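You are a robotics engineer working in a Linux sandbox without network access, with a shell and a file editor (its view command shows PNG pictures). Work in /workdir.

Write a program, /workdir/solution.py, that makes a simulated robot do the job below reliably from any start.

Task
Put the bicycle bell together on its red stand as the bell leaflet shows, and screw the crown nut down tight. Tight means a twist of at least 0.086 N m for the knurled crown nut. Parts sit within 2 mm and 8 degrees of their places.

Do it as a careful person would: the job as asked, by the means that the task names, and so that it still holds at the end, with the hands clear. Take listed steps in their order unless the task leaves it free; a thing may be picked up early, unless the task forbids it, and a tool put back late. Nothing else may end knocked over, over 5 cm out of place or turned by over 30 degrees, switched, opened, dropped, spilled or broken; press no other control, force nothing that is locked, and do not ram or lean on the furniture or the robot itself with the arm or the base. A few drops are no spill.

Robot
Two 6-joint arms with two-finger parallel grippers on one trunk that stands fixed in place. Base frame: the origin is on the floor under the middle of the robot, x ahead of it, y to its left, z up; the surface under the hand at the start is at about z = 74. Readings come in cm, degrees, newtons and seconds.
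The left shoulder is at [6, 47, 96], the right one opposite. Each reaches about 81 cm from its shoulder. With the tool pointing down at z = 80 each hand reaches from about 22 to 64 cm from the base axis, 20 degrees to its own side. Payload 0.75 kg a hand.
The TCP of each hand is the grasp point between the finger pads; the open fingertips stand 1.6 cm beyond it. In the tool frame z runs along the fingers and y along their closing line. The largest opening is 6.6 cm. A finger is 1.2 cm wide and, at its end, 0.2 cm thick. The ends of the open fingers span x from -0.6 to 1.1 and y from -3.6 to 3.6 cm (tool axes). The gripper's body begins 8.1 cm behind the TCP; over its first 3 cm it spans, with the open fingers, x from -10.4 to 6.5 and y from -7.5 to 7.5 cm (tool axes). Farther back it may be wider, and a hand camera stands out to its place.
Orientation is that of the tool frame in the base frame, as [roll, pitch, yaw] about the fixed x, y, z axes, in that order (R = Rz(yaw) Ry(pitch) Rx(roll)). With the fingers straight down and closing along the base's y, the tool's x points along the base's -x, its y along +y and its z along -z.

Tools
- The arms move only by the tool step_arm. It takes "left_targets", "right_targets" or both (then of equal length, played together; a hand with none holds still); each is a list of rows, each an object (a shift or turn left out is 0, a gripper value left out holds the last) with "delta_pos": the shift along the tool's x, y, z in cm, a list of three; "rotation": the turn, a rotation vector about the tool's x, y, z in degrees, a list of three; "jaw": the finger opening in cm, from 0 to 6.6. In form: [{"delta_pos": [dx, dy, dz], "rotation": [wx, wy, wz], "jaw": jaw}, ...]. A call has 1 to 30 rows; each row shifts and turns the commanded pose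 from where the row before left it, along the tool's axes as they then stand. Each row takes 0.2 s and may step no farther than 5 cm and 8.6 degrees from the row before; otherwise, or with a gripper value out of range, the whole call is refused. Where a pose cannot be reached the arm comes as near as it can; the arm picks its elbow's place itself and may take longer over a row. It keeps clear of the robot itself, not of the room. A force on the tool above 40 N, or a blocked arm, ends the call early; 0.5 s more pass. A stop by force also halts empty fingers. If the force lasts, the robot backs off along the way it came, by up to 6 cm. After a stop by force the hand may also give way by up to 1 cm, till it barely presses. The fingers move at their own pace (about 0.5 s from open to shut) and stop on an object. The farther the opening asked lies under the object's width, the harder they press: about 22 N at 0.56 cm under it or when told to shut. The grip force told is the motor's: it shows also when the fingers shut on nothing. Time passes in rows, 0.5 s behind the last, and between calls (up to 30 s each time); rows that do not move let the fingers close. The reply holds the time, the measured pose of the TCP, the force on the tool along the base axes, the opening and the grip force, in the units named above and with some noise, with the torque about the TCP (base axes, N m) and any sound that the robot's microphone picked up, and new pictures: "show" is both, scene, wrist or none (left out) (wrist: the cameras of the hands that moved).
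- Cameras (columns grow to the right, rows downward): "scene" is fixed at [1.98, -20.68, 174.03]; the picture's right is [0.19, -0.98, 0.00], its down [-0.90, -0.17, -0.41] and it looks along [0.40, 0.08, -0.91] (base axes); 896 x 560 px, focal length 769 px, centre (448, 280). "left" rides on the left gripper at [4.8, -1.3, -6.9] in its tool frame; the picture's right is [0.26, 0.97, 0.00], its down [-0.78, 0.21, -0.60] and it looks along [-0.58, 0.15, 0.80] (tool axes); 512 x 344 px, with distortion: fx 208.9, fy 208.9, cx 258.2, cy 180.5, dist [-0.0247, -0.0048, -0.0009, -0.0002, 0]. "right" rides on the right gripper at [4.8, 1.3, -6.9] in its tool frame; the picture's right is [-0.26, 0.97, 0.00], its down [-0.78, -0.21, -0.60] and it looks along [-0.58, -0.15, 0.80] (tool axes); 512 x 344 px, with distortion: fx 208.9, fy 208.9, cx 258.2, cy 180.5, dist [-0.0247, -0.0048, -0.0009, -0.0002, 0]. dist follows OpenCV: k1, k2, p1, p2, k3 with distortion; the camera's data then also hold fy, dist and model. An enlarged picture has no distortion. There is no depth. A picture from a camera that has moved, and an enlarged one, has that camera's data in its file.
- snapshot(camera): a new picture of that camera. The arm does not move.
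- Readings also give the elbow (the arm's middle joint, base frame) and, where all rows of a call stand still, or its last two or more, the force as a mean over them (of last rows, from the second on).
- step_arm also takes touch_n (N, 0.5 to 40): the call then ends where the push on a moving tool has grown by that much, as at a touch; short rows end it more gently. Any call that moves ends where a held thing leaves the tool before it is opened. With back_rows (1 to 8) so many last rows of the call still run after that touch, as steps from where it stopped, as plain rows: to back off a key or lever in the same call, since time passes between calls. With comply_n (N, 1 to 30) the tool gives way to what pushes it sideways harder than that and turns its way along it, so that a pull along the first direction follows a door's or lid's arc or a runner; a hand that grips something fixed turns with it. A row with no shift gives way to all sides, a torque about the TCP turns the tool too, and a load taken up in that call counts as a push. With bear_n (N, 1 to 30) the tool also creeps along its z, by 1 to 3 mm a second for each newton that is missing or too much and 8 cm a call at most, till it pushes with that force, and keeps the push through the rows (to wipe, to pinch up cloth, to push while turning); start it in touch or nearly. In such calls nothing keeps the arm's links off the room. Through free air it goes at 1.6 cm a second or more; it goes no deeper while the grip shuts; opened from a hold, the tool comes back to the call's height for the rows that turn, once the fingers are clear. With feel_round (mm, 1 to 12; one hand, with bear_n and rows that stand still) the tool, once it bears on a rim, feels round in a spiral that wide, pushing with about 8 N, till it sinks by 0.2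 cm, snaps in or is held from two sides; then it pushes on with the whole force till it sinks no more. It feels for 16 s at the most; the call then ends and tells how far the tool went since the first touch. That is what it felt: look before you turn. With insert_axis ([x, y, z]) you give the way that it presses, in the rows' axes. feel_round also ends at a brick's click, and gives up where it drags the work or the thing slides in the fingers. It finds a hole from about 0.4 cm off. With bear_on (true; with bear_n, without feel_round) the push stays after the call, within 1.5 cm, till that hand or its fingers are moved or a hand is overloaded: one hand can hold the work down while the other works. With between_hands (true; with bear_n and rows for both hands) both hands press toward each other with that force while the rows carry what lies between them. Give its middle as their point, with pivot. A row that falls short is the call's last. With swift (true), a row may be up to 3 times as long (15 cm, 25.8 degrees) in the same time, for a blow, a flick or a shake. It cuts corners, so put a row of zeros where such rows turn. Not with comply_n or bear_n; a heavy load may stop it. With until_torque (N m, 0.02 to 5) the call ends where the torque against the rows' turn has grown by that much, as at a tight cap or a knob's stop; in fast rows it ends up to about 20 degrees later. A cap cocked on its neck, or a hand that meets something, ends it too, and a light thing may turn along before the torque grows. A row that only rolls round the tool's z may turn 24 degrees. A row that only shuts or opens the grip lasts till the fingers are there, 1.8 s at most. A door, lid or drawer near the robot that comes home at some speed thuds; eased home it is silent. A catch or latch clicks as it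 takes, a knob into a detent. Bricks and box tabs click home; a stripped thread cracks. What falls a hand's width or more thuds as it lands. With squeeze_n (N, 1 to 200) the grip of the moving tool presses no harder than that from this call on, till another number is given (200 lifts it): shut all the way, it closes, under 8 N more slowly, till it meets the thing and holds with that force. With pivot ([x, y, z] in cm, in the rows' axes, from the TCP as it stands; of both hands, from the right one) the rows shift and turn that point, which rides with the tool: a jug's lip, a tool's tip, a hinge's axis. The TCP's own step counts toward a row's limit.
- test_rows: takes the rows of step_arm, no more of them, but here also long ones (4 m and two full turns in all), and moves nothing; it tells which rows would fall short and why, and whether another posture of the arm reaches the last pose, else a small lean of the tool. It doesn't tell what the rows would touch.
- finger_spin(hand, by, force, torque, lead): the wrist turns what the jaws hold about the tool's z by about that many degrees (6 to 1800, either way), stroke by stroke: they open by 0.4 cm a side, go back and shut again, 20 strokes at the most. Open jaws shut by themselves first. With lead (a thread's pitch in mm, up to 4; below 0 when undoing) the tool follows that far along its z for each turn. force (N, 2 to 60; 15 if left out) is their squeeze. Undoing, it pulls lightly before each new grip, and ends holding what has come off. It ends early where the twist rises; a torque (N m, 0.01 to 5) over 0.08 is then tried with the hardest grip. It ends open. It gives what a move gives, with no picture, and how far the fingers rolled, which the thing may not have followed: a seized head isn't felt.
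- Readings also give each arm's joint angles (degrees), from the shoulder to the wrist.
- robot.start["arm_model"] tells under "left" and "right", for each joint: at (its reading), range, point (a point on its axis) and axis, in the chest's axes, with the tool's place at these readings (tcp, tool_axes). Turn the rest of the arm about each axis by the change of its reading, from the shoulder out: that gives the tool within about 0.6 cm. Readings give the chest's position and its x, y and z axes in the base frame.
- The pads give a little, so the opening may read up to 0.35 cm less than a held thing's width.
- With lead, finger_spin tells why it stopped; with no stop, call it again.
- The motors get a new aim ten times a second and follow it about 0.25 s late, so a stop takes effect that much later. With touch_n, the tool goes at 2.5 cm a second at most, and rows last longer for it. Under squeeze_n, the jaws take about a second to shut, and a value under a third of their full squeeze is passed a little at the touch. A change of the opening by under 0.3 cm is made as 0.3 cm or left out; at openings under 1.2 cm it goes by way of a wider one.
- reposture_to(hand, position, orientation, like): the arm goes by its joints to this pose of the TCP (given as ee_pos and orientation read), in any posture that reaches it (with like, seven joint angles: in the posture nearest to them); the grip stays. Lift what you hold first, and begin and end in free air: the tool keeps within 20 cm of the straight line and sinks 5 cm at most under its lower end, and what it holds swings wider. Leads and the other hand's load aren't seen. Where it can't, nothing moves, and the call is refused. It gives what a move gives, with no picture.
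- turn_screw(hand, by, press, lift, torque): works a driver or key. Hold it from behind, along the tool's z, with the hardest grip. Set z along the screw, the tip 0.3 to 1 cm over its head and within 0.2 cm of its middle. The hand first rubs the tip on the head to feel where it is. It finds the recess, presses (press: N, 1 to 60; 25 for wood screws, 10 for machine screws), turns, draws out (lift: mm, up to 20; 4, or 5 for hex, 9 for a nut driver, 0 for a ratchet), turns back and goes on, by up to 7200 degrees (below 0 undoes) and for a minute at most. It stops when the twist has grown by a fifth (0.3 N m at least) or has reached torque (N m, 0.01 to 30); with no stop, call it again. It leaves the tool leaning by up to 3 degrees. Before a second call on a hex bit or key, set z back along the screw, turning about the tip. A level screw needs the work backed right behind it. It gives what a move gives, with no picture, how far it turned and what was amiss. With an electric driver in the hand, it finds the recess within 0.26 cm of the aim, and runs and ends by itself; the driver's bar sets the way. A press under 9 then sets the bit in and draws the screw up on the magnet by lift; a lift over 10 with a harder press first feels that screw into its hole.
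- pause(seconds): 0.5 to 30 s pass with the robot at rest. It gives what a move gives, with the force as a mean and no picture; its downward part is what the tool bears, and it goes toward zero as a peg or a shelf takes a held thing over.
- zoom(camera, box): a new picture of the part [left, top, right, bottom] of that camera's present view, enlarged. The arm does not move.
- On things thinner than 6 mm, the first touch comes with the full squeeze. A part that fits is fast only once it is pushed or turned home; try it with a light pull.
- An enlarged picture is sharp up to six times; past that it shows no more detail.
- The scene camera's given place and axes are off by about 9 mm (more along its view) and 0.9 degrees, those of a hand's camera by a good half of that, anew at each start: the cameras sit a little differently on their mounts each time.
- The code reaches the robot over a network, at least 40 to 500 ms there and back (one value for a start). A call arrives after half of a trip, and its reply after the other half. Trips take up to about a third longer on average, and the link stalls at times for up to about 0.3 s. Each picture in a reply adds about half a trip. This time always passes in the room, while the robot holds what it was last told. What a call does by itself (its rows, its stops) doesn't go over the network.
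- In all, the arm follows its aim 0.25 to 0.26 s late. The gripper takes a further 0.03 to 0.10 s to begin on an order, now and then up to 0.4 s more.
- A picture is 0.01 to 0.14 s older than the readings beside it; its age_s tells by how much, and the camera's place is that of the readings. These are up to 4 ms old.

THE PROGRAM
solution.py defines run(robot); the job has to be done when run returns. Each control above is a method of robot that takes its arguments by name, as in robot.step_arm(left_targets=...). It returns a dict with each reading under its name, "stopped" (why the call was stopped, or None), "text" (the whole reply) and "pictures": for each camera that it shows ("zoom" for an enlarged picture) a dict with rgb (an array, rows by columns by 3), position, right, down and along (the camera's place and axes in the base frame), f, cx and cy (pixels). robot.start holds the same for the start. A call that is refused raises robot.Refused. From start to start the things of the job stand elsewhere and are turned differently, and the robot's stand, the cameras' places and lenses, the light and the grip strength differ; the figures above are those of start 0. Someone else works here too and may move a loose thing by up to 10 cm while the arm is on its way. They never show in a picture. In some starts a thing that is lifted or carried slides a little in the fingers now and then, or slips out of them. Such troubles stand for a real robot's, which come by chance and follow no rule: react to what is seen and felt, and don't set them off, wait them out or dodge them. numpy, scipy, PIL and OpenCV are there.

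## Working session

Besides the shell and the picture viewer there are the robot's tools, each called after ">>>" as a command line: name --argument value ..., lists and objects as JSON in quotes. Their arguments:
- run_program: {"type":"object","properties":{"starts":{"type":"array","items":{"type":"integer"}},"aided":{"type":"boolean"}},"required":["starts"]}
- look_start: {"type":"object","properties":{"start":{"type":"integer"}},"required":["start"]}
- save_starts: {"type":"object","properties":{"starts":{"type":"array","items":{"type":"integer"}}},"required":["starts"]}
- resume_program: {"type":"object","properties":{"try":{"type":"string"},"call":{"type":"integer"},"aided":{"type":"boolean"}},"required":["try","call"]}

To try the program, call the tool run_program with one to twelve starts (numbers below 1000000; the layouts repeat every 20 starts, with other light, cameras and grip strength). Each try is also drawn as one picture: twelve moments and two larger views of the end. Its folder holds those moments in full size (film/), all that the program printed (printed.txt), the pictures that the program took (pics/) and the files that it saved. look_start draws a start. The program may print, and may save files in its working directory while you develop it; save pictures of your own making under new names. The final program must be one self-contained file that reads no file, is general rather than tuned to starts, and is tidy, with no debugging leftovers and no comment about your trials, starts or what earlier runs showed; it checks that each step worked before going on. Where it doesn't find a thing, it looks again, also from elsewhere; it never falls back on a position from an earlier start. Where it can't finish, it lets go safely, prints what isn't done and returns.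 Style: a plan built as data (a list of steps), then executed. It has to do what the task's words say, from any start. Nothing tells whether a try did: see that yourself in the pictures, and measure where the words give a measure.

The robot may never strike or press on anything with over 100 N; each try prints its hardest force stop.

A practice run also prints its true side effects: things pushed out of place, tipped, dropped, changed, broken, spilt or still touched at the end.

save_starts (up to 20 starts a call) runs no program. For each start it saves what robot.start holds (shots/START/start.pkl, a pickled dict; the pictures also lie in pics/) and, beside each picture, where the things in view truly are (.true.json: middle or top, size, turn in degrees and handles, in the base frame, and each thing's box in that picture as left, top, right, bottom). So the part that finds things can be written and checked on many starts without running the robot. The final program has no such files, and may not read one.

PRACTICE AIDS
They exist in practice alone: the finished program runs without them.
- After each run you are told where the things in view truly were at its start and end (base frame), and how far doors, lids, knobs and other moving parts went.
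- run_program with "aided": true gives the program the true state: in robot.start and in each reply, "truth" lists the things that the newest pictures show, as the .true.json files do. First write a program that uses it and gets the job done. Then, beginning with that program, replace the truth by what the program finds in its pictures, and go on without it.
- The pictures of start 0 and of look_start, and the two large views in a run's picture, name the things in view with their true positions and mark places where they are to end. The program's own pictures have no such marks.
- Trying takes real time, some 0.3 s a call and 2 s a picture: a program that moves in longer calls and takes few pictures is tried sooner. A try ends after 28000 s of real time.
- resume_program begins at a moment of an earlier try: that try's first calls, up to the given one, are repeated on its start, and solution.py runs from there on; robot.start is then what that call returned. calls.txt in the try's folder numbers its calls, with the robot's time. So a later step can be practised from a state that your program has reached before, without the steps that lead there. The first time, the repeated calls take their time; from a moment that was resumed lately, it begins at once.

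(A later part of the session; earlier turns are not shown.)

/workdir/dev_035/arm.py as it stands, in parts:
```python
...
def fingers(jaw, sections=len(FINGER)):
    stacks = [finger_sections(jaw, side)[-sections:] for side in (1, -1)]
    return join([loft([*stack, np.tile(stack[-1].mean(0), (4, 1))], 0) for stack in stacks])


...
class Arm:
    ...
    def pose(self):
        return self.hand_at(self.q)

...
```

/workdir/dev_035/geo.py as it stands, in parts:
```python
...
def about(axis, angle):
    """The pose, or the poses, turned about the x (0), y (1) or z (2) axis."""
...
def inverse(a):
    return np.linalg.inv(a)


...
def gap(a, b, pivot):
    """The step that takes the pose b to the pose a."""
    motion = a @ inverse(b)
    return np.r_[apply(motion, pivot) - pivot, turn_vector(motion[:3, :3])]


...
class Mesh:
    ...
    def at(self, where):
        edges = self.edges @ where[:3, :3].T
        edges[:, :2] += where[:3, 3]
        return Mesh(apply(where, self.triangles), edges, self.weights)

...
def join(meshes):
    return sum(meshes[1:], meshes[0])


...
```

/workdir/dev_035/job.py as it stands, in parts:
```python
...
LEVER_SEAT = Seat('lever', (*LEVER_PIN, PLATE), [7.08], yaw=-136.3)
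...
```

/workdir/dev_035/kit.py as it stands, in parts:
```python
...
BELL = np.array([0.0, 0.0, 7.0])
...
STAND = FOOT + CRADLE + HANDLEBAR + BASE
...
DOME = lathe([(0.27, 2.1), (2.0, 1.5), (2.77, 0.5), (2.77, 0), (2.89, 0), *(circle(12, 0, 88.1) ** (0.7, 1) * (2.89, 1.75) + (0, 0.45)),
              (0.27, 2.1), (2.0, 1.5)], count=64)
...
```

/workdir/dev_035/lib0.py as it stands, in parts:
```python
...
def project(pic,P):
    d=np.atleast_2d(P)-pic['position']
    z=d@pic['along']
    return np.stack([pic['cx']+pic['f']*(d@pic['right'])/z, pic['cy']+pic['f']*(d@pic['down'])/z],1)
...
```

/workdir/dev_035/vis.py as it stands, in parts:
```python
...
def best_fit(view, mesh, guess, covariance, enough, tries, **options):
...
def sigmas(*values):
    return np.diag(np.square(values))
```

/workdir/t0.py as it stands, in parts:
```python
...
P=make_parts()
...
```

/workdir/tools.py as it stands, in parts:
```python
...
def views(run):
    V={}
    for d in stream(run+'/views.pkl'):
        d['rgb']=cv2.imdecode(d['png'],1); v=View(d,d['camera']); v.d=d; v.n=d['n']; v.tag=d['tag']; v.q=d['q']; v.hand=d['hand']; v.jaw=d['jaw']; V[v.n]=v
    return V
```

```bash
cd /workdir && cat dev/bench.py
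```

```text
# ---------------------------------------------------------------- looking

# The share of a thing's edges that a picture has to show for it to count as seen.
SEEN = 0.25
# Where a part may come to rest on the stand.
ON_STAND = np.array([(0, 0, PLATE), (0, 0, 7.0), *((x, y, 1.98) for x in (-3, 3) for y in (-3, 3))])


def cells(xs, ys):
    spots = np.array([(x, y, 0.0) for y in ys for x in xs if -20 < x < 14 and abs(y) < 45]).reshape(-1, 3)
    return spots + np.outer(floor(spots), UP)


def come_to_rest(part, where):
    """The nearest pose in which a part can lie, and a bonus for how likely it is to lie so."""
    level = LEVELS[np.argmin(np.abs(LEVELS - where[2, 3]))]
    flat = slant(where) < 4 and abs(level - where[2, 3]) < 0.3
    if flat:
        where = spun(heading(where), (*where[:2, 3], level))
    points = apply(where, part.cloud)
    sunk = max(np.max(ground(points) - points[:, 2]), 0)
    return raised(where, sunk), 0.15 * flat + part.likelihood(where) - max(sunk - 0.15, 0)


class Bench:
    """The arms, the parts, and what the hands' cameras tell about them.

    The drift is how far off the working arm found the stand when it last looked; it changes with the arm's posture."""

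    def __init__(self, robot):
        self.room, self.parts, self.fitted = Room(), make_parts(), set()
        self.arms = {hand: Arm(robot, hand) for hand in ('left', 'right')}
        self.arm, self.drift = self.arms['left'], pose()
        for part in self.parts.values():
            self.room.put(part, part.pose)

    def use(self, arm):
        """Only one arm is over the table at a time."""
        if arm is not self.arm:
            self.room.park(self.arm)
            self.arm = arm

    def cover(self, view, but=None, drift=pose()):
        """All that may hide a thing in a picture."""
        placed = [part.mesh.at(part.pose) for part in self.parts.values() if part is not but and part.pose is not None]
        meshes = [view.fingers, join([STAND, PEGS, *placed]).at(drift)]
        if self.arm.load:
            meshes.append(self.arm.load.mesh.at(view.hand @ self.arm.held))
        return join(meshes)

    def overlook(self, point, distance, angle=0, unlike=np.zeros(3)):
        """Brings a camera to look at a point, at about this angle from the vertical and unlike another line of sight."""
        offsets = self.room.points()[::8] - point
        offsets = offsets[(offsets[:, 2] > 1.2) & (np.linalg.norm(offsets, axis=1) < 14)]
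        outward = unit(point * (1, 1, 0)) * np.exp(-np.linalg.norm(point[:2]) / 10)
        ways = []
        for arm in self.arms.values():
            def cost(sight, q):
                blocked = np.any(np.sum(offsets ** 2, 1) - (sight @ offsets.T) ** 2 < 1.2, axis=-1)
                return (((np.degrees(np.arccos(sight[..., 2])) - angle) / (12 if angle else 32)) ** 2 + 2 * blocked
                        + sight @ (5 * unlike - 3 * outward) + 40 * np.maximum(sight @ unlike - 0.8, 0)
                        + np.maximum(50 - q[..., 2], 0) / 40 + np.abs(q[..., 3:] - arm.q[3:]).max(-1) / 300
                        + 0.8 * (arm is not self.arm))

            hand = self.room.vantage(arm, point, distance, cost)
            if hand is not None:
                ways.append((cost(unit((hand @ inverse(arm.palm))[:3, 3] - point), arm.joints_for(hand)), arm, hand))
        if ways:
            _, arm, hand = min(ways, key=lambda way: way[0])
            self.use(arm)
            self.room.go(arm, hand, WIDEST)
        return bool(ways)

    # Finding parts

    def sees(self, spot):
        """Whether the camera has the ground around a spot in plain view."""
        view = View(self.arm.lens, self.arm.camera_at(self.arm.q))
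        points = spot + 6 * np.c_[circle(8), np.zeros(8)]
        points = points[(np.abs(points[:, :2]) > (4.6, 6.6)).any(1) | (spot[2] > 1)]
        sight = view.eye - spot
        return (unit(sight)[2] > 0.8 and 20 < np.linalg.norm(sight) < 36 and view.inside(view.project(points)[0], 25).all()
                and not view.hidden(points, fingers(self.arm.jaw).at(self.arm.pose) + STAND).any())

    def survey(self, spots):
        """A picture of the ground around each spot that a camera can get to."""
        _LOG['tag'] = 'survey'  #D
        spots, pictures = list(spots), []
        while spots:
            in_view = [self.sees(spot) for spot in spots]
            spot = spots.pop(np.argmax(in_view))
            if any(in_view) or self.overlook(spot, 27):
                pictures.append((self.arm.picture(spot, 17.5), spot))
        return pictures

    def follow_leads(self, part, pictures):
        """Examines the places that look most like the part, till it is found."""
        leads, tried = [], []
        for view, spot in pictures:
            merits, poses = scan(view, part, spot, 4.2, 0.06, self.cover(view))
            middle = apply(poses[0], part.middle)
            sink = 0 if spot[2] > 1 else floor(middle) - spot[2]
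            middle = view.on_level(view.project(middle)[0], middle[2] + sink)
            leads.append((merits[0], np.r_[middle[:2], spot[2] + sink]))
        leads.sort(key=lambda lead: -lead[0])
        note('leads', part.name, *['%.2f %s' % (m, p.round(1)) for m, p in leads[:5]])  #D
        for merit, spot in leads:
            if merit > 0.3 and len(tried) < 4 and all(np.linalg.norm(spot - other) > 1 for other in tried):
                tried.append(spot)
                if self.examine(part, spot):
                    for merit, other in leads if _LOG.get('false') else []:  #D
                        if np.linalg.norm(other - spot) > 6: where = part.pose; note('FALSE?'); self.examine(part, other); self.room.put(part, where); break  #D
                    return True
        return False

    def examine(self, part, spot, reach=1.0):
        """Looks closely at a spot from two sides, and notes the part's pose if it lies there."""
        _LOG['tag'] = 'examine %s %.2f %.2f %.2f' % (part.name, *spot)  #D
        views, sight = [], np.zeros(3)
        point = spot + UP * part.middle[2]
        for _ in range(2):
            if not self.overlook(point, 16, 27, sight):
                return False
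            views.append(self.arm.picture(point, 2.1 * part.radius + 2.2 * reach))
            sight = unit(views[-1].eye - point)
        covers = [self.cover(view, part) for view in views]
        merits, options = [], []
        for order in (slice(None), slice(None, None, -1)):
            merit, guesses = recognise(views[order][0], part, spot, reach, covers[order][0])
            merits.append(merit)
            upright = [spun(heading(guess), apply(guess, part.middle)) @ pose(-part.middle) for guess in guesses if slant(guess) < 25]
            for guess, tilt in [(guess, 6) for guess in guesses] + [(guess, 0.05) for guess in upright[:1]]:
                where, matches = reconcile(views[order], covers[order], part, guess, tilt)
                where, bonus = come_to_rest(part, where)
                options.append((sum(map(rating, matches)) * (1 + bonus), min(match.score for match in matches), where))
        _, score, where = max(options, key=lambda option: option[0])
        for v, c in zip(views, covers): show(v, part.mesh.at(where), '%s %.2f' % (part.name, score), c)  #D
        note('EXAMINE', part.name, 'merits', merits, 'score', score, apply(where, part.middle), 'tilt %d yaw %d' % (slant(where), heading(where)), 'low %.2f' % part.under(where)[2], 'sights %.2f' % (sight @ unit(views[0].eye - point)), '|', *['%.1f t%d z%.2f,' % (o[0], slant(o[2]), part.under(o[2])[2]) for o in sorted(options, key=lambda o: -o[0])[:5]]); spy(self.arm, part.name)  #D
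        found = score > SEEN and score + np.mean(merits) > 0.71
        if found:
            self.room.put(part, where)
        return found

    def search(self, part):
        """Looks for a part where it last was, then around there, then all over the table."""
        if self.examine(part, part.spot, 1.8):
            return
        near = cells(*(part.spot[:2, None] + (-8, 0, 8)))
        everywhere = cells((-16, -8, 0, 8, 13), range(-44, 37, 8))
        for spots in (np.r_[near, ON_STAND] if np.linalg.norm(part.spot[:2]) < 10 else near, np.r_[everywhere, ON_STAND]):
            if self.follow_leads(part, self.survey(spots)):
                return
        raise Setback(f'the {part.name} was not found')

    # Measuring

    def look_at(self, part, guess, usual, unusual, drift=pose()):
        """Where the camera sees a part that lies about at the guess. If it doesn't, the part counts as lost."""
        middle = apply(guess, part.middle)
        view = self.arm.picture(middle, 2.1 * part.radius + 0.3 + 4 * unusual[0, 0] ** 0.5)
        match = refit(view, part.mesh, guess, usual + WOBBLE, unusual, self.cover(view, part, drift), middle)
        show(view, part.mesh.at(match.pose), '%s %.2f' % (part.name, match.score), view.fingers)  #D
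        note('look', part.name, _LOG['refit'], gap(match.pose, guess, middle))  #D
        if match.score < SEEN:
            self.room.put(part, None)
            raise Setback(f'the {part.name} is not where it was expected')
        return match.pose

    def look_on_stand(self, part, guess, usual, unusual):
        """Notes where a part lies on the stand, from pictures of both."""
        self.check_stand()
        self.room.put(part, inverse(self.drift) @ self.look_at(part, self.drift @ guess, usual, unusual, self.drift))

    def check_load(self):
        """Measures how the part lies in the fingers, and tells how far its farthest point has moved."""
        arm, part = self.arm, self.arm.load
        view = arm.picture(apply(arm.pose @ arm.held, part.middle), 2.1 * part.radius + 1.0)
        view.camera = inverse(arm.palm)
        match = refit(view, part.mesh, arm.held, sigmas(0.06, 0.03, 0.06, 2, 3, 2), sigmas(0.2, 0.05, 0.25, 6, 10, 4),
                      fingers(arm.jaw), np.zeros(3))
        show(view, part.mesh.at(match.pose), 'held %.2f' % match.score, fingers(arm.jaw))  #D
        note('held', part.name, _LOG['refit'], gap(match.pose, arm.held, np.zeros(3)), 'jaw', arm.jaw)  #D
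        if match.score < SEEN:
            raise Setback(f'the {part.name} has shifted in the fingers')
        moved = np.linalg.norm(apply(match.pose, part.cloud) - apply(arm.held, part.cloud), axis=1).max()
        arm.held = match.pose
        return moved

    def check_stand(self):
        """Measures the drift. A stand that has slid takes the world along."""
        arm = self.arm
        hidden = self.parts['dome'] in (arm.load, *self.fitted)
        for span in (12, 20) if hidden else (7.5, 16):
            view = arm.picture(BELL - 0.8 * UP, span)
            cover = self.cover(view)
            match = refit(view, STAND, pose(), arm.doubt(arm.q, BELL) + 2 * WOBBLE, sigmas(0.4, 0.4, 0, 0, 0, 2), cover, BELL)
            show(view, STAND.at(match.pose), 'stand %.2f' % match.score, cover)  #D
            note('drift', _LOG['refit'], gap(match.pose, pose(), BELL))  #D
            if match.score > 0.3:
                break
        else:
            raise Setback('the stand is not where it was')
        self.drift, slide = match.pose, spun(heading(match.pose), apply(match.pose, BELL) * (1, 1, 0))
        if np.linalg.norm(slide[:2, 3]) > 0.25 or abs(heading(slide)) > 1.5:
            note('STAND SLID')  #D
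            self.drift = inverse(slide) @ match.pose
            for each in self.arms.values():
                each.world = inverse(slide) @ each.world
            for part in self.parts.values():
                if part.pose is not None and part not in self.fitted:
                    self.room.put(part, inverse(slide) @ part.pose)
```

```bash
cd /workdir && ls runs/035_start510 | head -20; grep -n -E "## step|INSPECT|STRAIGHTEN|SETBACK|truth.*lever|SLID|tight route" runs/035_start510/log.txt | cut -c1-200; cat sh.py sidx.py raw.py t0.py
```

```text
calls.txt
film
film.png
log.txt
pics
printed.txt
s001.jpg
s002.jpg
s003.jpg
s004.jpg
s005.jpg
s006.jpg
s007.jpg
s008.jpg
s009.jpg
s010.jpg
s011.jpg
s012.jpg
s013.jpg
s014.jpg
1:[0 0] ## step 0 calls None
2:[16 0] ## step 1 calls None
15:[92 4] ## step 2 calls None
28:[175 8] ## step 3 calls None
34:[315 47]       truth thumb lever [ -2.8 -11.7   0.7] yaw -110.000 tilt 0
41:[369 73] ## step 4 calls None
70:[519 83] INSPECT lever [ 0.025  0.013  0.015  1.941 -4.302 -0.158]
71:[519 83]       truth thumb lever [-2.5 -1.3  6.9] yaw -90.000 tilt 5
72:[519 83] ## step 5 calls None
97:[615 93] INSPECT spring [ 0.016 -0.012 -0.019  0.044 -0.042 -1.387]
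99:[615 93] ## step 6 calls None
103:[623 95] INSPECT lever [ 0.028  0.047  0.044  2.433 -4.309  0.144]
104:[623 95]       truth thumb lever [-2.5 -1.3  6.9] yaw -90.000 tilt 5
105:[623 95] ## step 7 calls None
130:[734 104] INSPECT gear [-0.037 -0.05   0.053 -5.891  2.427 -1.956]
132:[734 104] ## step 8 calls None
165:[854 116] INSPECT pinion [-0.009 -0.     0.017  0.075  0.308  0.217]
167:[854 116] ## step 9 calls None
200:[996 127] INSPECT rotor [-0.011  0.001  0.04   0.102  0.059 -0.745]
202:[996 127] ## step 10 calls None
227:[1078 136] INSPECT first ring [-0.035  0.041  0.014 -2.363  0.148  0.719]
230:[1078 136] ## step 11 calls None
234:[1090 138] INSPECT rotor [-0.024  0.038  0.019 -1.756  0.141 -0.471]
236:[1090 138] ## step 12 calls None
261:[1239 149] INSPECT second ring [-0.015 -0.024  0.008  0.467 -0.148  1.156]
264:[1239 149] ## step 13 calls None
268:[1257 151] INSPECT rotor [-0.003  0.028  0.068  0.45  -0.065 -1.75 ]
270:[1257 151] ## step 14 calls None
295:[1378 163] INSPECT dome [-0.     0.018  0.011  0.027  0.083 -0.182]
297:[1378 163] ## step 15 calls None
322:[1519 176] INSPECT nut [-0.039 -0.027 -0.026 -0.032  0.001  0.048]
324:[1519 176] ## step 16 calls None
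484:[1960 206] ## step 17 calls None
# sheet of a run's s###.jpg overlays: sh.py run first last [cols] [scale]
import sys,cv2,numpy as np,glob
run=sys.argv[1]; F=sorted(glob.glob('runs/%s/s[0-9][0-9][0-9].jpg'%run))
idx=[]
for a in sys.argv[2].split(','):
    if '-' in a[1:]: i,j=a.split('-'); idx+=range(int(i),int(j)+1)
    else: idx.append(int(a))
cols=int(sys.argv[3]) if len(sys.argv)>3 else 4; w=int(sys.argv[4]) if len(sys.argv)>4 else 480
ims=[]
for i in idx:
    if i>len(F): break
    im=cv2.imread(F[i-1 if i>0 else i]); im=(255*(im/255.)**.75).astype(np.uint8); im=cv2.resize(im,(w,w*346//512),interpolation=cv2.INTER_AREA)
    cv2.putText(im,'s%d'%i,(4,im.shape[0]-6),0,.5,(255,255,0),1,cv2.LINE_AA); ims.append(im)
ims+=[np.zeros_like(ims[0])]*(-len(ims)%cols)
cv2.imwrite('pics/a.png',np.vstack([np.hstack(ims[i:i+cols]) for i in range(0,len(ims),cols)])); print(len(F))
# index of the overlay pictures by time: sidx.py run t0 t1 -> numbers
import sys,re
run,t0,t1=sys.argv[1],int(sys.argv[2]),int(sys.argv[3])
import pickle,glob,os
n=0;out=[]
for l in open('runs/%s/log.txt'%run):
    m=re.match(r'\[(\d+) \d+\] +(\S+)',l)
    if not m: continue
    t,k=int(m[1]),m[2]
    c={'look':1,'held':1,'drift':1,'EXAMINE':2}.get(k,0)
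    out+= [t]*c
F=len(glob.glob('runs/%s/s[0-9][0-9][0-9].jpg'%run)); off=F-len(out)
print(','.join(str(i+1+off) for i,t in enumerate(out) if t0<=t<=t1))
# raw views by time: raw.py run t0 t1 [cols] [w]
import sys,pickle,cv2,numpy as np
run,t0,t1=sys.argv[1],float(sys.argv[2]),float(sys.argv[3]); cols=int(sys.argv[4]) if len(sys.argv)>4 else 3; w=int(sys.argv[5]) if len(sys.argv)>5 else 512
f=open('runs/%s/views.pkl'%run,'rb'); ims=[]
while True:
    try: d=pickle.load(f)
    except EOFError: break
    if t0<=d['t']<=t1:
        im=cv2.imdecode(d['png'],1)[:,:,::-1]; im=(255*(im/255.)**.75).astype(np.uint8); im=cv2.resize(im,(w,w*346//512),interpolation=cv2.INTER_CUBIC)
        cv2.putText(im,'%d t%d'%(d['n'],d['t']),(4,im.shape[0]-6),0,.5,(255,255,0),1,cv2.LINE_AA); ims.append(im)
ims+=[np.zeros_like(ims[0])]*(-len(ims)%cols)
cv2.imwrite('pics/b.png',np.vstack([np.hstack(ims[i:i+cols]) for i in range(0,len(ims),cols)]))
import os,sys; sys.path.insert(0,'/workdir')
from m import *
os.makedirs('/tmp/w',exist_ok=True)
for f in ('dbg','arm','kit','find','room','cal','bench','job'): exec(open('/workdir/dev/%s.py'%f).read())
def note(*a): print(*['%.3f'%x if isinstance(x,float) else x for x in a])
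def show(*a): pass
P=make_parts()
def inhand(v):
    w=View(v.d,inverse(v.hand)@v.camera); w.n=v.n; w.jaw=v.jaw; return w
LOG=_LOG
```

```bash
cd /workdir && python3 sh.py 035_start510 $(python3 sidx.py 035_start510 615 1520 | tr ',' '\n' | python3 -c "
import sys
print(','.join(x.strip() for x in sys.stdin))") 10 200; grep -n "drift" runs/035_start510/log.txt | wc -l; python3 - <<'E'
import re
n=0;out=[]
for l in open('/workdir/runs/035_start510/log.txt'):
    m=re.match(r'\[(\d+) \d+\] +(\S+)',l)
    if not m: continue
    t,k=int(m[1]),m[2]
    c={'look':1,'held':1,'drift':1,'EXAMINE':2}.get(k,0)
    out+= [(t,k)]*c
import glob
F=len(glob.glob('/workdir/runs/035_start510/s[0-9][0-9][0-9].jpg')); off=F-len(out)
print([(i+1+off,t) for i,(t,k) in enumerate(out) if k=='drift'])
E
```

```text
173
56
[(38, 412), (40, 420), (42, 442), (44, 493), (46, 519), (51, 560), (53, 568), (55, 600), (57, 615), (59, 623), (64, 686), (66, 691), (68, 719), (70, 734), (75, 785), (77, 789), (79, 799), (81, 807), (83, 837), (85, 854), (90, 892), (92, 901), (94, 911), (96, 928), (98, 969), (100, 996), (105, 1034), (107, 1039), (109, 1063), (111, 1078), (113, 1090), (118, 1142), (120, 1156), (122, 1205), (124, 1239), (126, 1257), (131, 1305), (133, 1313), (135, 1354), (137, 1378), (142, 1433), (144, 1466), (146, 1505), (148, 1519), (150, 1540), (152, 1584), (154, 1611), (156, 1659), (158, 1685), (160, 1730), (162, 1768), (164, 1810), (166, 1840), (168, 1862), (170, 1899), (172, 1937)]
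```

```bash
cd /workdir && python3 sh.py 035_start510 59,70,85,100,111,126,131,133,135,137,138,142,146,148,150,172 4 420
```

```text
173
```

View /workdir/pics/a.png

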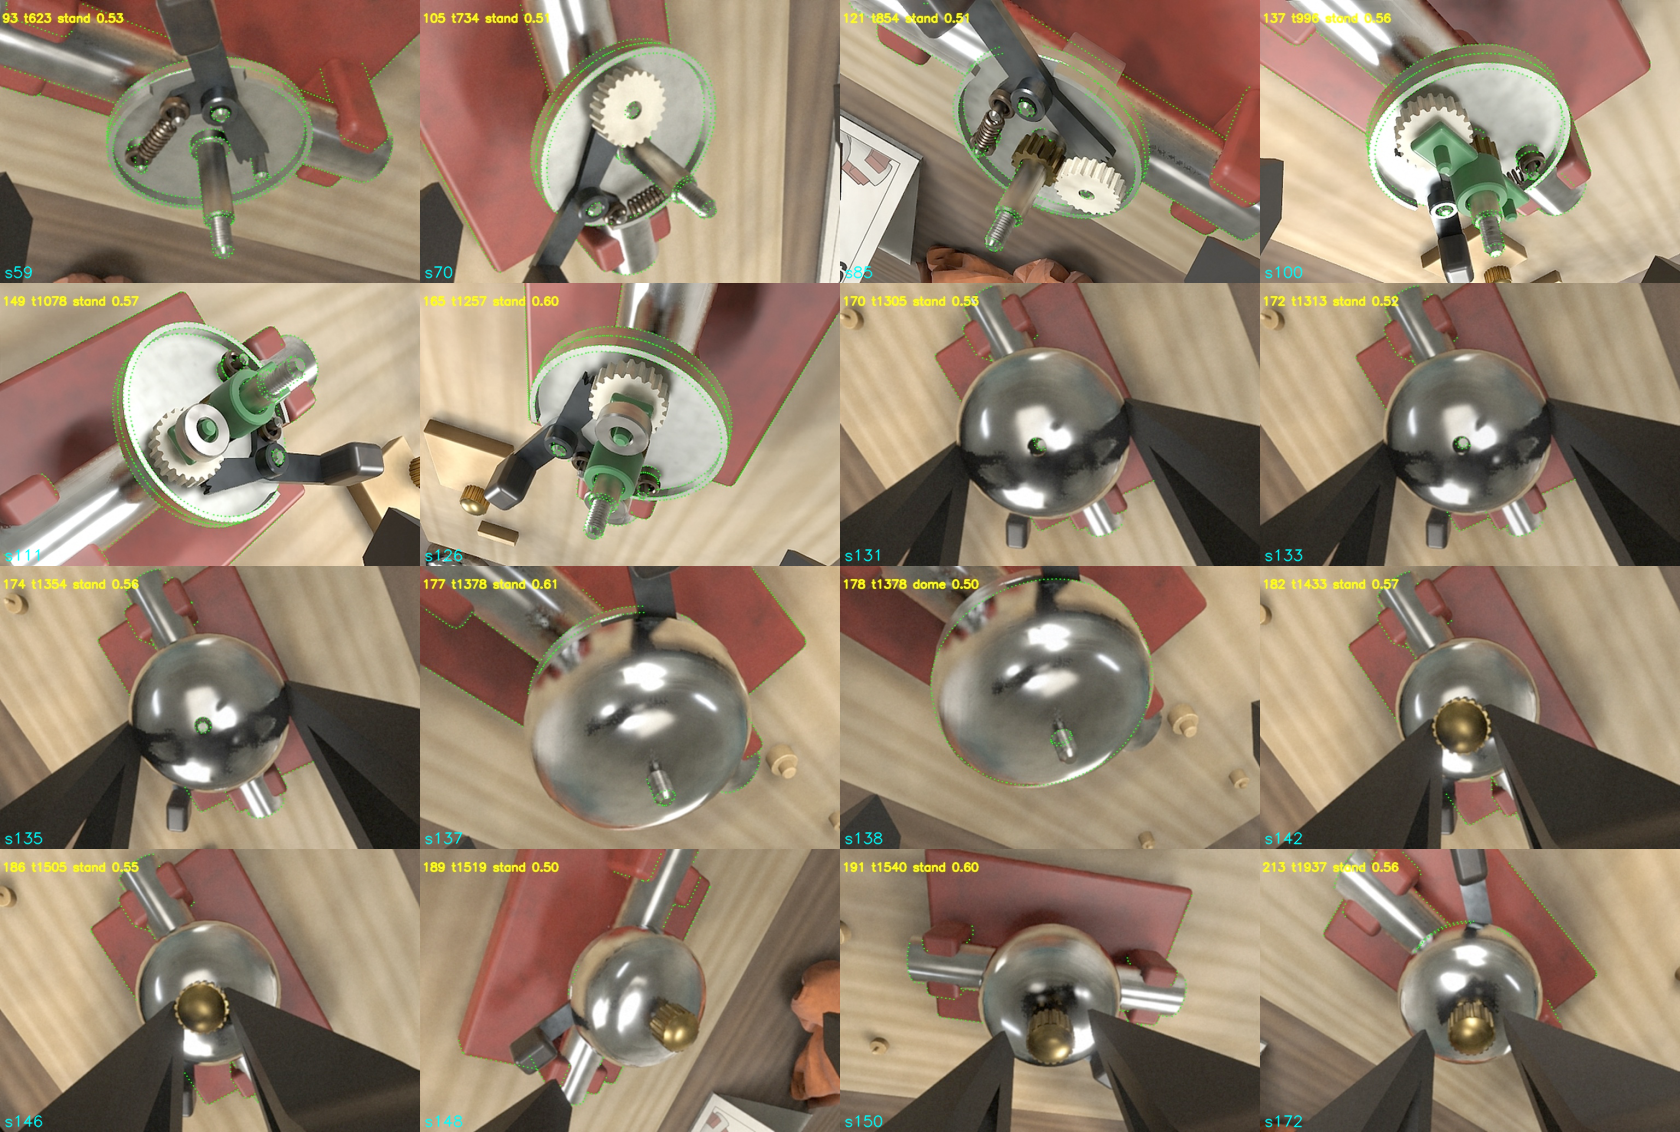

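```bash
cd /workdir && cat m.py | head -40; cat > lv.py <<'E'
import sys
from t0 import *
run=sys.argv[1]
V=views('runs/'+run)
lever=P['lever']
for v in V:
    if v.t<float(sys.argv[2]): continue
    if not (v.tag.startswith('insp') or v.tag.startswith('screw') or v.tag.startswith('insert')): continue
    px,d=v.project(np.array([[0,0,7.],[0,0,4.]]))
    span=346/v.f*d[0]
    if span<7: continue
    cov=fingers(v.jaw).at(v.hand)
    dome = DOME.at(pose((0,0,6.7)))
    if v.t>float(sys.argv[3]): cov=cov+dome
    m=best_fit(v,STAND,pose(),sigmas(.1,.1,.1,.5,.5,.5),.45,3,cover=cov,pivot=BELL)
    if m.score<.3: continue
    best=None
    for yaw in (-8,0,8,16):
        g=m.pose@LEVER_SEAT.pose@about(2,yaw)@about(1,4)
        k=best_fit(v,lever.mesh,g,sigmas(.03,.03,.05,1.5,1.5,4),.6,2,cover=cov+STAND.at(m.pose))
        if best is None or k.score>best.score: best=k
    w=inverse(m.pose)@best.pose
    print(v.n,int(v.t),v.tag,'%.2f %.2f n%d'%(m.score,best.score,best.count),np.round(gap(w,LEVER_SEAT.pose,w[:3,3]),2))
E
export OMP_NUM_THREADS=1 OPENBLAS_NUM_THREADS=1; python3 lv.py 035_start510 600 1360
```

```text
from tools import *
def sheet(ims,cols,out='pics/a.png'):
    h,w=ims[0].shape[:2]; ims=list(ims)+[np.zeros_like(ims[0])]*(-len(ims)%cols)
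    cv2.imwrite(out,np.vstack([np.hstack(ims[i:i+cols]) for i in range(0,len(ims),cols)]))
def lab(im,t):
    im=np.ascontiguousarray(im); cv2.putText(im,t,(4,16),0,.55,(0,255,255),1,cv2.LINE_AA); return im
def gam(im,g): return (255*(im/255.)**g).astype(np.uint8)
if __name__=='__main__':
    ims=[]
    for r in sys.argv[3:]:
        for v in views('runs/'+r).values():
            if v.tag in sys.argv[1].split(','): ims.append(lab(gam(v.rgb[:,:,::-1],float(sys.argv[2])),'%s %d %s'%(r,v.n,v.tag)))
    sheet(ims,4 if len(ims)>9 else 3)
def rect(v,T,ext,k=150,g=.7,step=.5):
    """picture of the plane z=0 of pose T; ext=(x0,x1,y0,y1)"""
    x0,x1,y0,y1=ext; X,Y=np.meshgrid(np.arange(x0,x1,1/k),np.arange(y1,y0,-1/k))
    uv=v.project(apply(T,np.stack([X,Y,0*X],-1).reshape(-1,3)))[0].reshape(*X.shape,2).astype(np.float32)
    im=gam(cv2.remap(v.rgb[:,:,::-1],uv,None,cv2.INTER_CUBIC),g)
    for x in np.arange(np.ceil(x0/step)*step,x1,step):
        for y in np.arange(np.ceil(y0/step)*step,y1,step): cv2.drawMarker(im,(int((x-x0)*k),int((y1-y)*k)),(0,0,255) if x or y else (255,0,0),0,7)
        cv2.putText(im,'%g'%x,(int((x-x0)*k)-8,im.shape[0]-4),0,.4,(255,0,0))
    for y in np.arange(np.ceil(y0/step)*step,y1,step): cv2.putText(im,'%g'%y,(2,int((y1-y)*k)+4),0,.4,(255,0,0))
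    return im
def tri(items):
    A=np.zeros((3,3)); b=np.zeros(3)
    for v,p in items:
        d=unit(v.rays(p)); M=np.eye(3)-np.outer(d,d); A+=M; b+=M@v.eye
    return np.linalg.solve(A,b)Traceback (most recent call last):
  File "/workdir/lv.py", line 7, in <module>
    if v.t<float(sys.argv[2]): continue
       ^^^
AttributeError: 'int' object has no attribute 't'
```

```bash
cd /workdir && cat tools.py | head -30; sed -i 's/^for v in V:/for v in V.values():/' lv.py; export OMP_NUM_THREADS=1 OPENBLAS_NUM_THREADS=1; python3 lv.py 035_start510 600 1360
```

```text
import pickle,sys,time,glob,os
exec(open('/workdir/dev/geo.py').read()); exec(open('/workdir/dev/vis.py').read())
np.set_printoptions(precision=3, suppress=True, linewidth=200)
from mont import mont
def loadviews(run):
    V={}
    for d in pickle.load(open(run+'/log.pkl','rb')):
        d['rgb']=cv2.imread(run+'/'+d['name']+'.png')[:,:,::-1].copy()
        U,_,W=np.linalg.svd(np.stack([d['right'],d['down'],d['along']],1))
        v=View(d,pose(d['position'],U@W)); v.d=d; v.read=v.camera.copy(); V[d['name']]=v
    return V
def overlay(v,mesh,cover=None,k=2,crop=None,text='',gain=1.):
    im=cv2.resize(np.clip(v.rgb[:,:,::-1]*float(gain),0,255).astype(np.uint8),None,fx=k,fy=k,interpolation=cv2.INTER_CUBIC)
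    P=v.outline(mesh,cover,4./k*1.5)[0]; uv=(v.project(P)[0]+.5)*k-.5
    for p in uv: cv2.circle(im,tuple(np.round(p*4).astype(int)),3,(0,255,0),-1,cv2.LINE_AA,2)
    if crop is not None:
        c=(uv.min(0)+uv.max(0))/2 if len(uv) else np.array(im.shape[1::-1])/2
        im=cv2.getRectSubPix(im,crop,(float(c[0]),float(c[1])))
    cv2.putText(im,text,(4,16),0,.55,(0,255,255),1,cv2.LINE_AA)
    return im
def bundle(groups,build,par,free,widths=(3,2,1.5,1,1),prior=.1,cover=None):
    """groups: [views, pose, spread]; refines shape parameters and one pose for each group"""
    par=dict(par)
    for width in widths:
        M=build(par); Ms=[build({**par,k:par[k]+1e-4}) for k in free]
        n=len(free); H=np.eye(n)/prior**2; g=np.zeros(n); blocks=[]
        for G in groups:
            views,T,spread=G[:3]; A=[];B=[];W=[];Y=[]
            for v in views:
                P,N,w,e,sh=v.outline(M.at(T),cover(v) if cover else None,3.)Traceback (most recent call last):
  File "/workdir/lv.py", line 7, in <module>
    if v.t<float(sys.argv[2]): continue
       ^^^
AttributeError: 'View' object has no attribute 't'
```

```bash
cd /workdir && grep -n -A14 "def views" tools.py
```

```text
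70:def views(run):
71-    V={}
72-    for d in stream(run+'/views.pkl'):
73-        d['rgb']=cv2.imdecode(d['png'],1); v=View(d,d['camera']); v.d=d; v.n=d['n']; v.tag=d['tag']; v.q=d['q']; v.hand=d['hand']; v.jaw=d['jaw']; V[v.n]=v
74-    return V
```

```bash
cd /workdir && sed -i "s/v.jaw=d\['jaw'\]; V/v.jaw=d['jaw']; v.t=d.get('t',0); V/" tools.py; export OMP_NUM_THREADS=1 OPENBLAS_NUM_THREADS=1; python3 lv.py 035_start510 600 1360
```

```text
88 600 insert spring 0.46 0.59 n311 [ 0.01  0.02  0.05  2.01 -3.69 -0.22]
91 615 inspect spring 0.51 0.43 n231 [-0.    0.03  0.06  2.33 -3.46 -0.18]
93 623 inspect lever 0.50 0.47 n266 [ 0.01  0.02  0.07  2.68 -3.9  -0.07]
94 623 inspect lever 0.47 0.49 n262 [ 0.01  0.02  0.07  2.23 -3.75  0.18]
98 686 insert gear 0.60 0.37 n232 [-0.02  0.    0.01  3.09 -3.57 -0.06]
100 691 insert gear 0.60 0.36 n231 [-0.02  0.01  0.01  3.82 -3.04  2.57]
102 719 insert gear 0.60 0.39 n225 [-0.02 -0.01  0.02  3.46 -3.55  2.6 ]
105 734 inspect gear 0.45 0.50 n263 [-0.   -0.02  0.05  3.29 -3.32  2.95]
110 785 insert pinion 0.60 0.61 n174 [-0.01  0.    0.01  2.47 -3.39  2.9 ]
112 789 insert pinion 0.61 0.65 n157 [-0.01  0.01  0.01  2.01 -3.17  3.06]
114 799 insert pinion 0.61 0.64 n162 [-0.01  0.    0.01  2.21 -3.23  3.01]
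116 807 insert pinion 0.61 0.64 n162 [-0.01  0.01  0.01  2.15 -3.35  3.04]
118 837 insert pinion 0.59 0.62 n162 [-0.01  0.01  0.01  2.02 -3.42  3.15]
121 854 inspect pinion 0.44 0.57 n300 [-0.01  0.02  0.03  2.33 -2.64 14.6 ]
126 892 insert rotor 0.54 0.44 n223 [-0.03  0.01  0.02  2.15 -3.15 14.54]
127 892 insert rotor 0.55 0.50 n208 [-0.03  0.01  0.02  2.29 -3.16 14.46]
128 901 insert rotor 0.54 0.46 n215 [-0.03  0.01  0.02  2.33 -3.49 14.46]
129 901 insert rotor 0.55 0.50 n212 [-0.03  0.01  0.02  2.29 -3.31 14.53]
130 911 insert rotor 0.58 0.50 n214 [-0.03  0.01  0.01  1.74 -3.15 14.66]
131 911 insert rotor 0.58 0.53 n223 [-0.03  0.02  0.01  1.52 -2.97 14.73]
132 928 insert rotor 0.58 0.49 n210 [-0.03  0.01  0.02  2.   -3.14 14.59]
133 928 insert rotor 0.60 0.52 n233 [-0.03  0.02  0.01  1.67 -3.12 14.72]
134 969 insert rotor 0.57 0.54 n208 [-0.04  0.01  0.02  1.77 -3.25 14.74]
137 996 inspect rotor 0.47 0.40 n193 [-0.03 -0.01  0.05  2.77 -2.52 14.07]
142 1034 insert first ring 0.61 0.61 n309 [-0.04  0.01  0.02  2.38 -2.81 14.41]
144 1039 insert first ring 0.60 0.60 n309 [-0.04  0.01  0.02  2.51 -2.88 14.36]
146 1063 insert first ring 0.61 0.60 n308 [-0.03  0.01  0.02  2.49 -2.75 14.34]
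149 1078 inspect first ring 0.50 0.56 n284 [-0.03 -0.01  0.02  2.42 -2.62 14.23]
151 1090 inspect rotor 0.41 0.59 n308 [-0.01  0.02  0.02  2.49 -2.56 14.06]
156 1142 insert second ring 0.35 0.53 n199 [-0.02  0.01  0.02  1.88 -3.26 14.42]
158 1156 insert second ring 0.37 0.51 n174 [-0.02  0.02  0.02  2.08 -3.28 14.17]
160 1205 insert second ring 0.38 0.53 n172 [-0.03  0.02  0.02  1.96 -3.15 14.25]
163 1239 inspect second ring 0.46 0.44 n262 [-0.04  0.02  0.06  2.75 -2.94 13.48]
165 1257 inspect rotor 0.49 0.52 n271 [-0.02 -0.01  0.02  2.43 -2.88 14.19]
176 1364 insert dome 0.63 0.63 n39 [ 0.   -0.    0.01  2.6  -2.81 13.35]
177 1378 inspect dome 0.56 0.52 n50 [-0.03  0.02  0.03  2.59 -2.03 12.53]
178 1378 inspect dome 0.57 0.67 n7 [ 0.   -0.    0.    2.99 -2.67  8.59]
182 1433 insert nut 0.61 0.70 n23 [-0.01 -0.    0.01  2.89 -2.45 13.7 ]
184 1466 insert nut 0.63 0.68 n24 [ 0.   -0.01  0.01  2.97 -2.41 13.23]
186 1505 insert nut 0.62 0.76 n23 [ 0.   -0.    0.    3.04 -2.44 13.06]
189 1519 inspect nut 0.47 0.67 n71 [-0.01 -0.   -0.01  2.68 -2.57 13.7 ]
191 1540 screw 0.56 0.66 n13 [-0.   -0.    0.01  2.74 -2.47 13.31]
193 1584 screw 0.55 0.67 n15 [ 0.   -0.01  0.    3.14 -2.54 12.5 ]
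195 1611 screw 0.55 0.61 n14 [-0.   -0.    0.01  2.74 -2.45 13.43]
197 1659 screw 0.54 0.61 n13 [-0.   -0.    0.01  2.73 -2.46 13.17]
199 1685 screw 0.54 0.63 n17 [-0.   -0.    0.01  2.61 -2.42 13.16]
201 1730 screw 0.56 0.62 n16 [-0.   -0.    0.01  2.69 -2.48 12.98]
203 1768 screw 0.53 0.54 n18 [ 0.   -0.01 -0.    3.1  -2.62 12.32]
205 1810 screw 0.54 0.59 n14 [ 0.   -0.01  0.    3.12 -2.6  12.19]
207 1840 screw 0.55 0.77 n57 [-0.01  0.01  0.01  2.34 -2.36 12.3 ]
209 1862 screw 0.54 0.81 n54 [-0.01  0.02  0.01  2.23 -2.36 12.16]
211 1899 screw 0.52 0.79 n55 [-0.01  0.01  0.01  2.28 -2.42 12.16]
213 1937 screw 0.54 0.78 n55 [-0.01  0.01  0.01  2.25 -2.47 12.02]
```

```bash
cd /workdir && python3 raw.py 035_start510 830 856 3 560; sed -n 132,166p runs/035_start510/log.txt | cut -c1-220
```

```text
[734 104] ## step 8 calls None
[734 104] ===== pinion
[734 106] way pinion seat 2.485 left tilt 0 [0. 0.]
[753 106] pick pinion left q [-39.  42.  80. -17.  78. -32.] w 1.320 tool z [-0.397  0.091 -0.914] y [0.223 0.975 0.   ]
[753 106] look pinion 0.62/0.62 n258 [ 0.009 -0.028  0.024  0.102  0.031  0.052]
[758 106] look pinion 0.65/0.65 n327 [-0.015  0.     0.007  0.03   0.047  0.013]
[766 106]    settled 4 slides left 2 aims 1 s 6 [ 0.     0.033 -0.045 -0.094 -0.371  0.246]
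[770 106] gripped pinion 1.120 12.500 [-0.01  -0.061 -0.102 -0.046 -0.221  0.112]
[775 107] held pinion 0.57/0.59 n208 [-0.031 -0.026 -0.095  0.024 -0.432  0.193] jaw 1.120
[775 107] way pinion seat 1.836 left tilt 0 [0. 0.]
[785 108] drift 0.65/0.66 n508 [ 0.002  0.02   0.044 -0.111  0.071  0.073]
[785 108] held pinion 0.83/0.83 n210 [ 0.015 -0.004 -0.035 -0.052  0.232  0.028] jaw 1.120
[785 108] hover q [ -49.   47.   56.  -16.   56. -145.] oblique 7 release 0.080 1.801 moved 0.040
[789 108]    settled 1 slides left 3 aims 0 s 2 [-0.05   0.059  0.018  0.208  0.01  -0.036]
[789 109] drift 0.71/0.71 n480 [-0.012  0.03   0.026 -0.09   0.118  0.08 ]
[789 109] held pinion 0.86/0.88 n212 [ 0.004 -0.003 -0.01   0.028  0.142 -0.029] jaw 1.120
[789 109] above [ 0.065 -0.067  0.009]
[799 109]    settled 4 slides left 1 aims 1 s 7 [-0.003  0.024  0.059 -0.089  0.182  0.15 ]
[799 111] drift 0.66/0.71 n532 [ 0.005  0.035  0.032 -0.078  0.106  0.059]
[799 111] held pinion 0.85/0.85 n209 [-0.001 -0.001  0.005 -0.04  -0.034  0.019] jaw 1.120
[799 111] engaged [-0.014 -0.029 -0.069]
[807 111]    settled 3 slides left 3 aims 1 s 4 [0.017 0.029 0.045 0.157 0.095 0.084]
[807 112] drift 0.65/0.68 n544 [ 0.012  0.026  0.034 -0.113  0.11   0.066]
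[807 112] held pinion 0.85/0.86 n210 [-0.     0.     0.003 -0.004  0.015 -0.014] jaw 1.120
[807 112] above [-0.024 -0.023 -0.051]
[837 112]    settled 15 slides left 0 aims 3 s 27 [-0.026  0.024 -0.051  0.141  0.22   0.084]
[837 113] drift 0.64/0.68 n550 [ 0.012  0.028  0.037 -0.122  0.135  0.082]
[837 114] held pinion 0.76/0.75 n210 [-0.002  0.002 -0.    -0.429 -0.446 -0.278] jaw 1.120
[837 114] engaged [ 0.02  -0.023  0.05 ]
[842 114]    settled 1 slides left 1 aims 0 s 1 [-0.029  0.058  0.073  0.301  0.05  -0.146]
[844 114] released 1.900 [-0.043  0.025  0.011  0.117  0.139 -0.059]
[854 115] drift 0.51/0.52 n737 [-0.036 -0.015  0.032  0.036 -0.032  0.072]
[854 116] look pinion 0.58/0.61 n153 [-0.007 -0.001  0.017  0.075  0.308  0.217]
[854 116] INSPECT pinion [-0.009 -0.     0.017  0.075  0.308  0.217]
[854 116]       truth brass pinion [0.  0.  6.8] yaw 13.000 tilt 0
```

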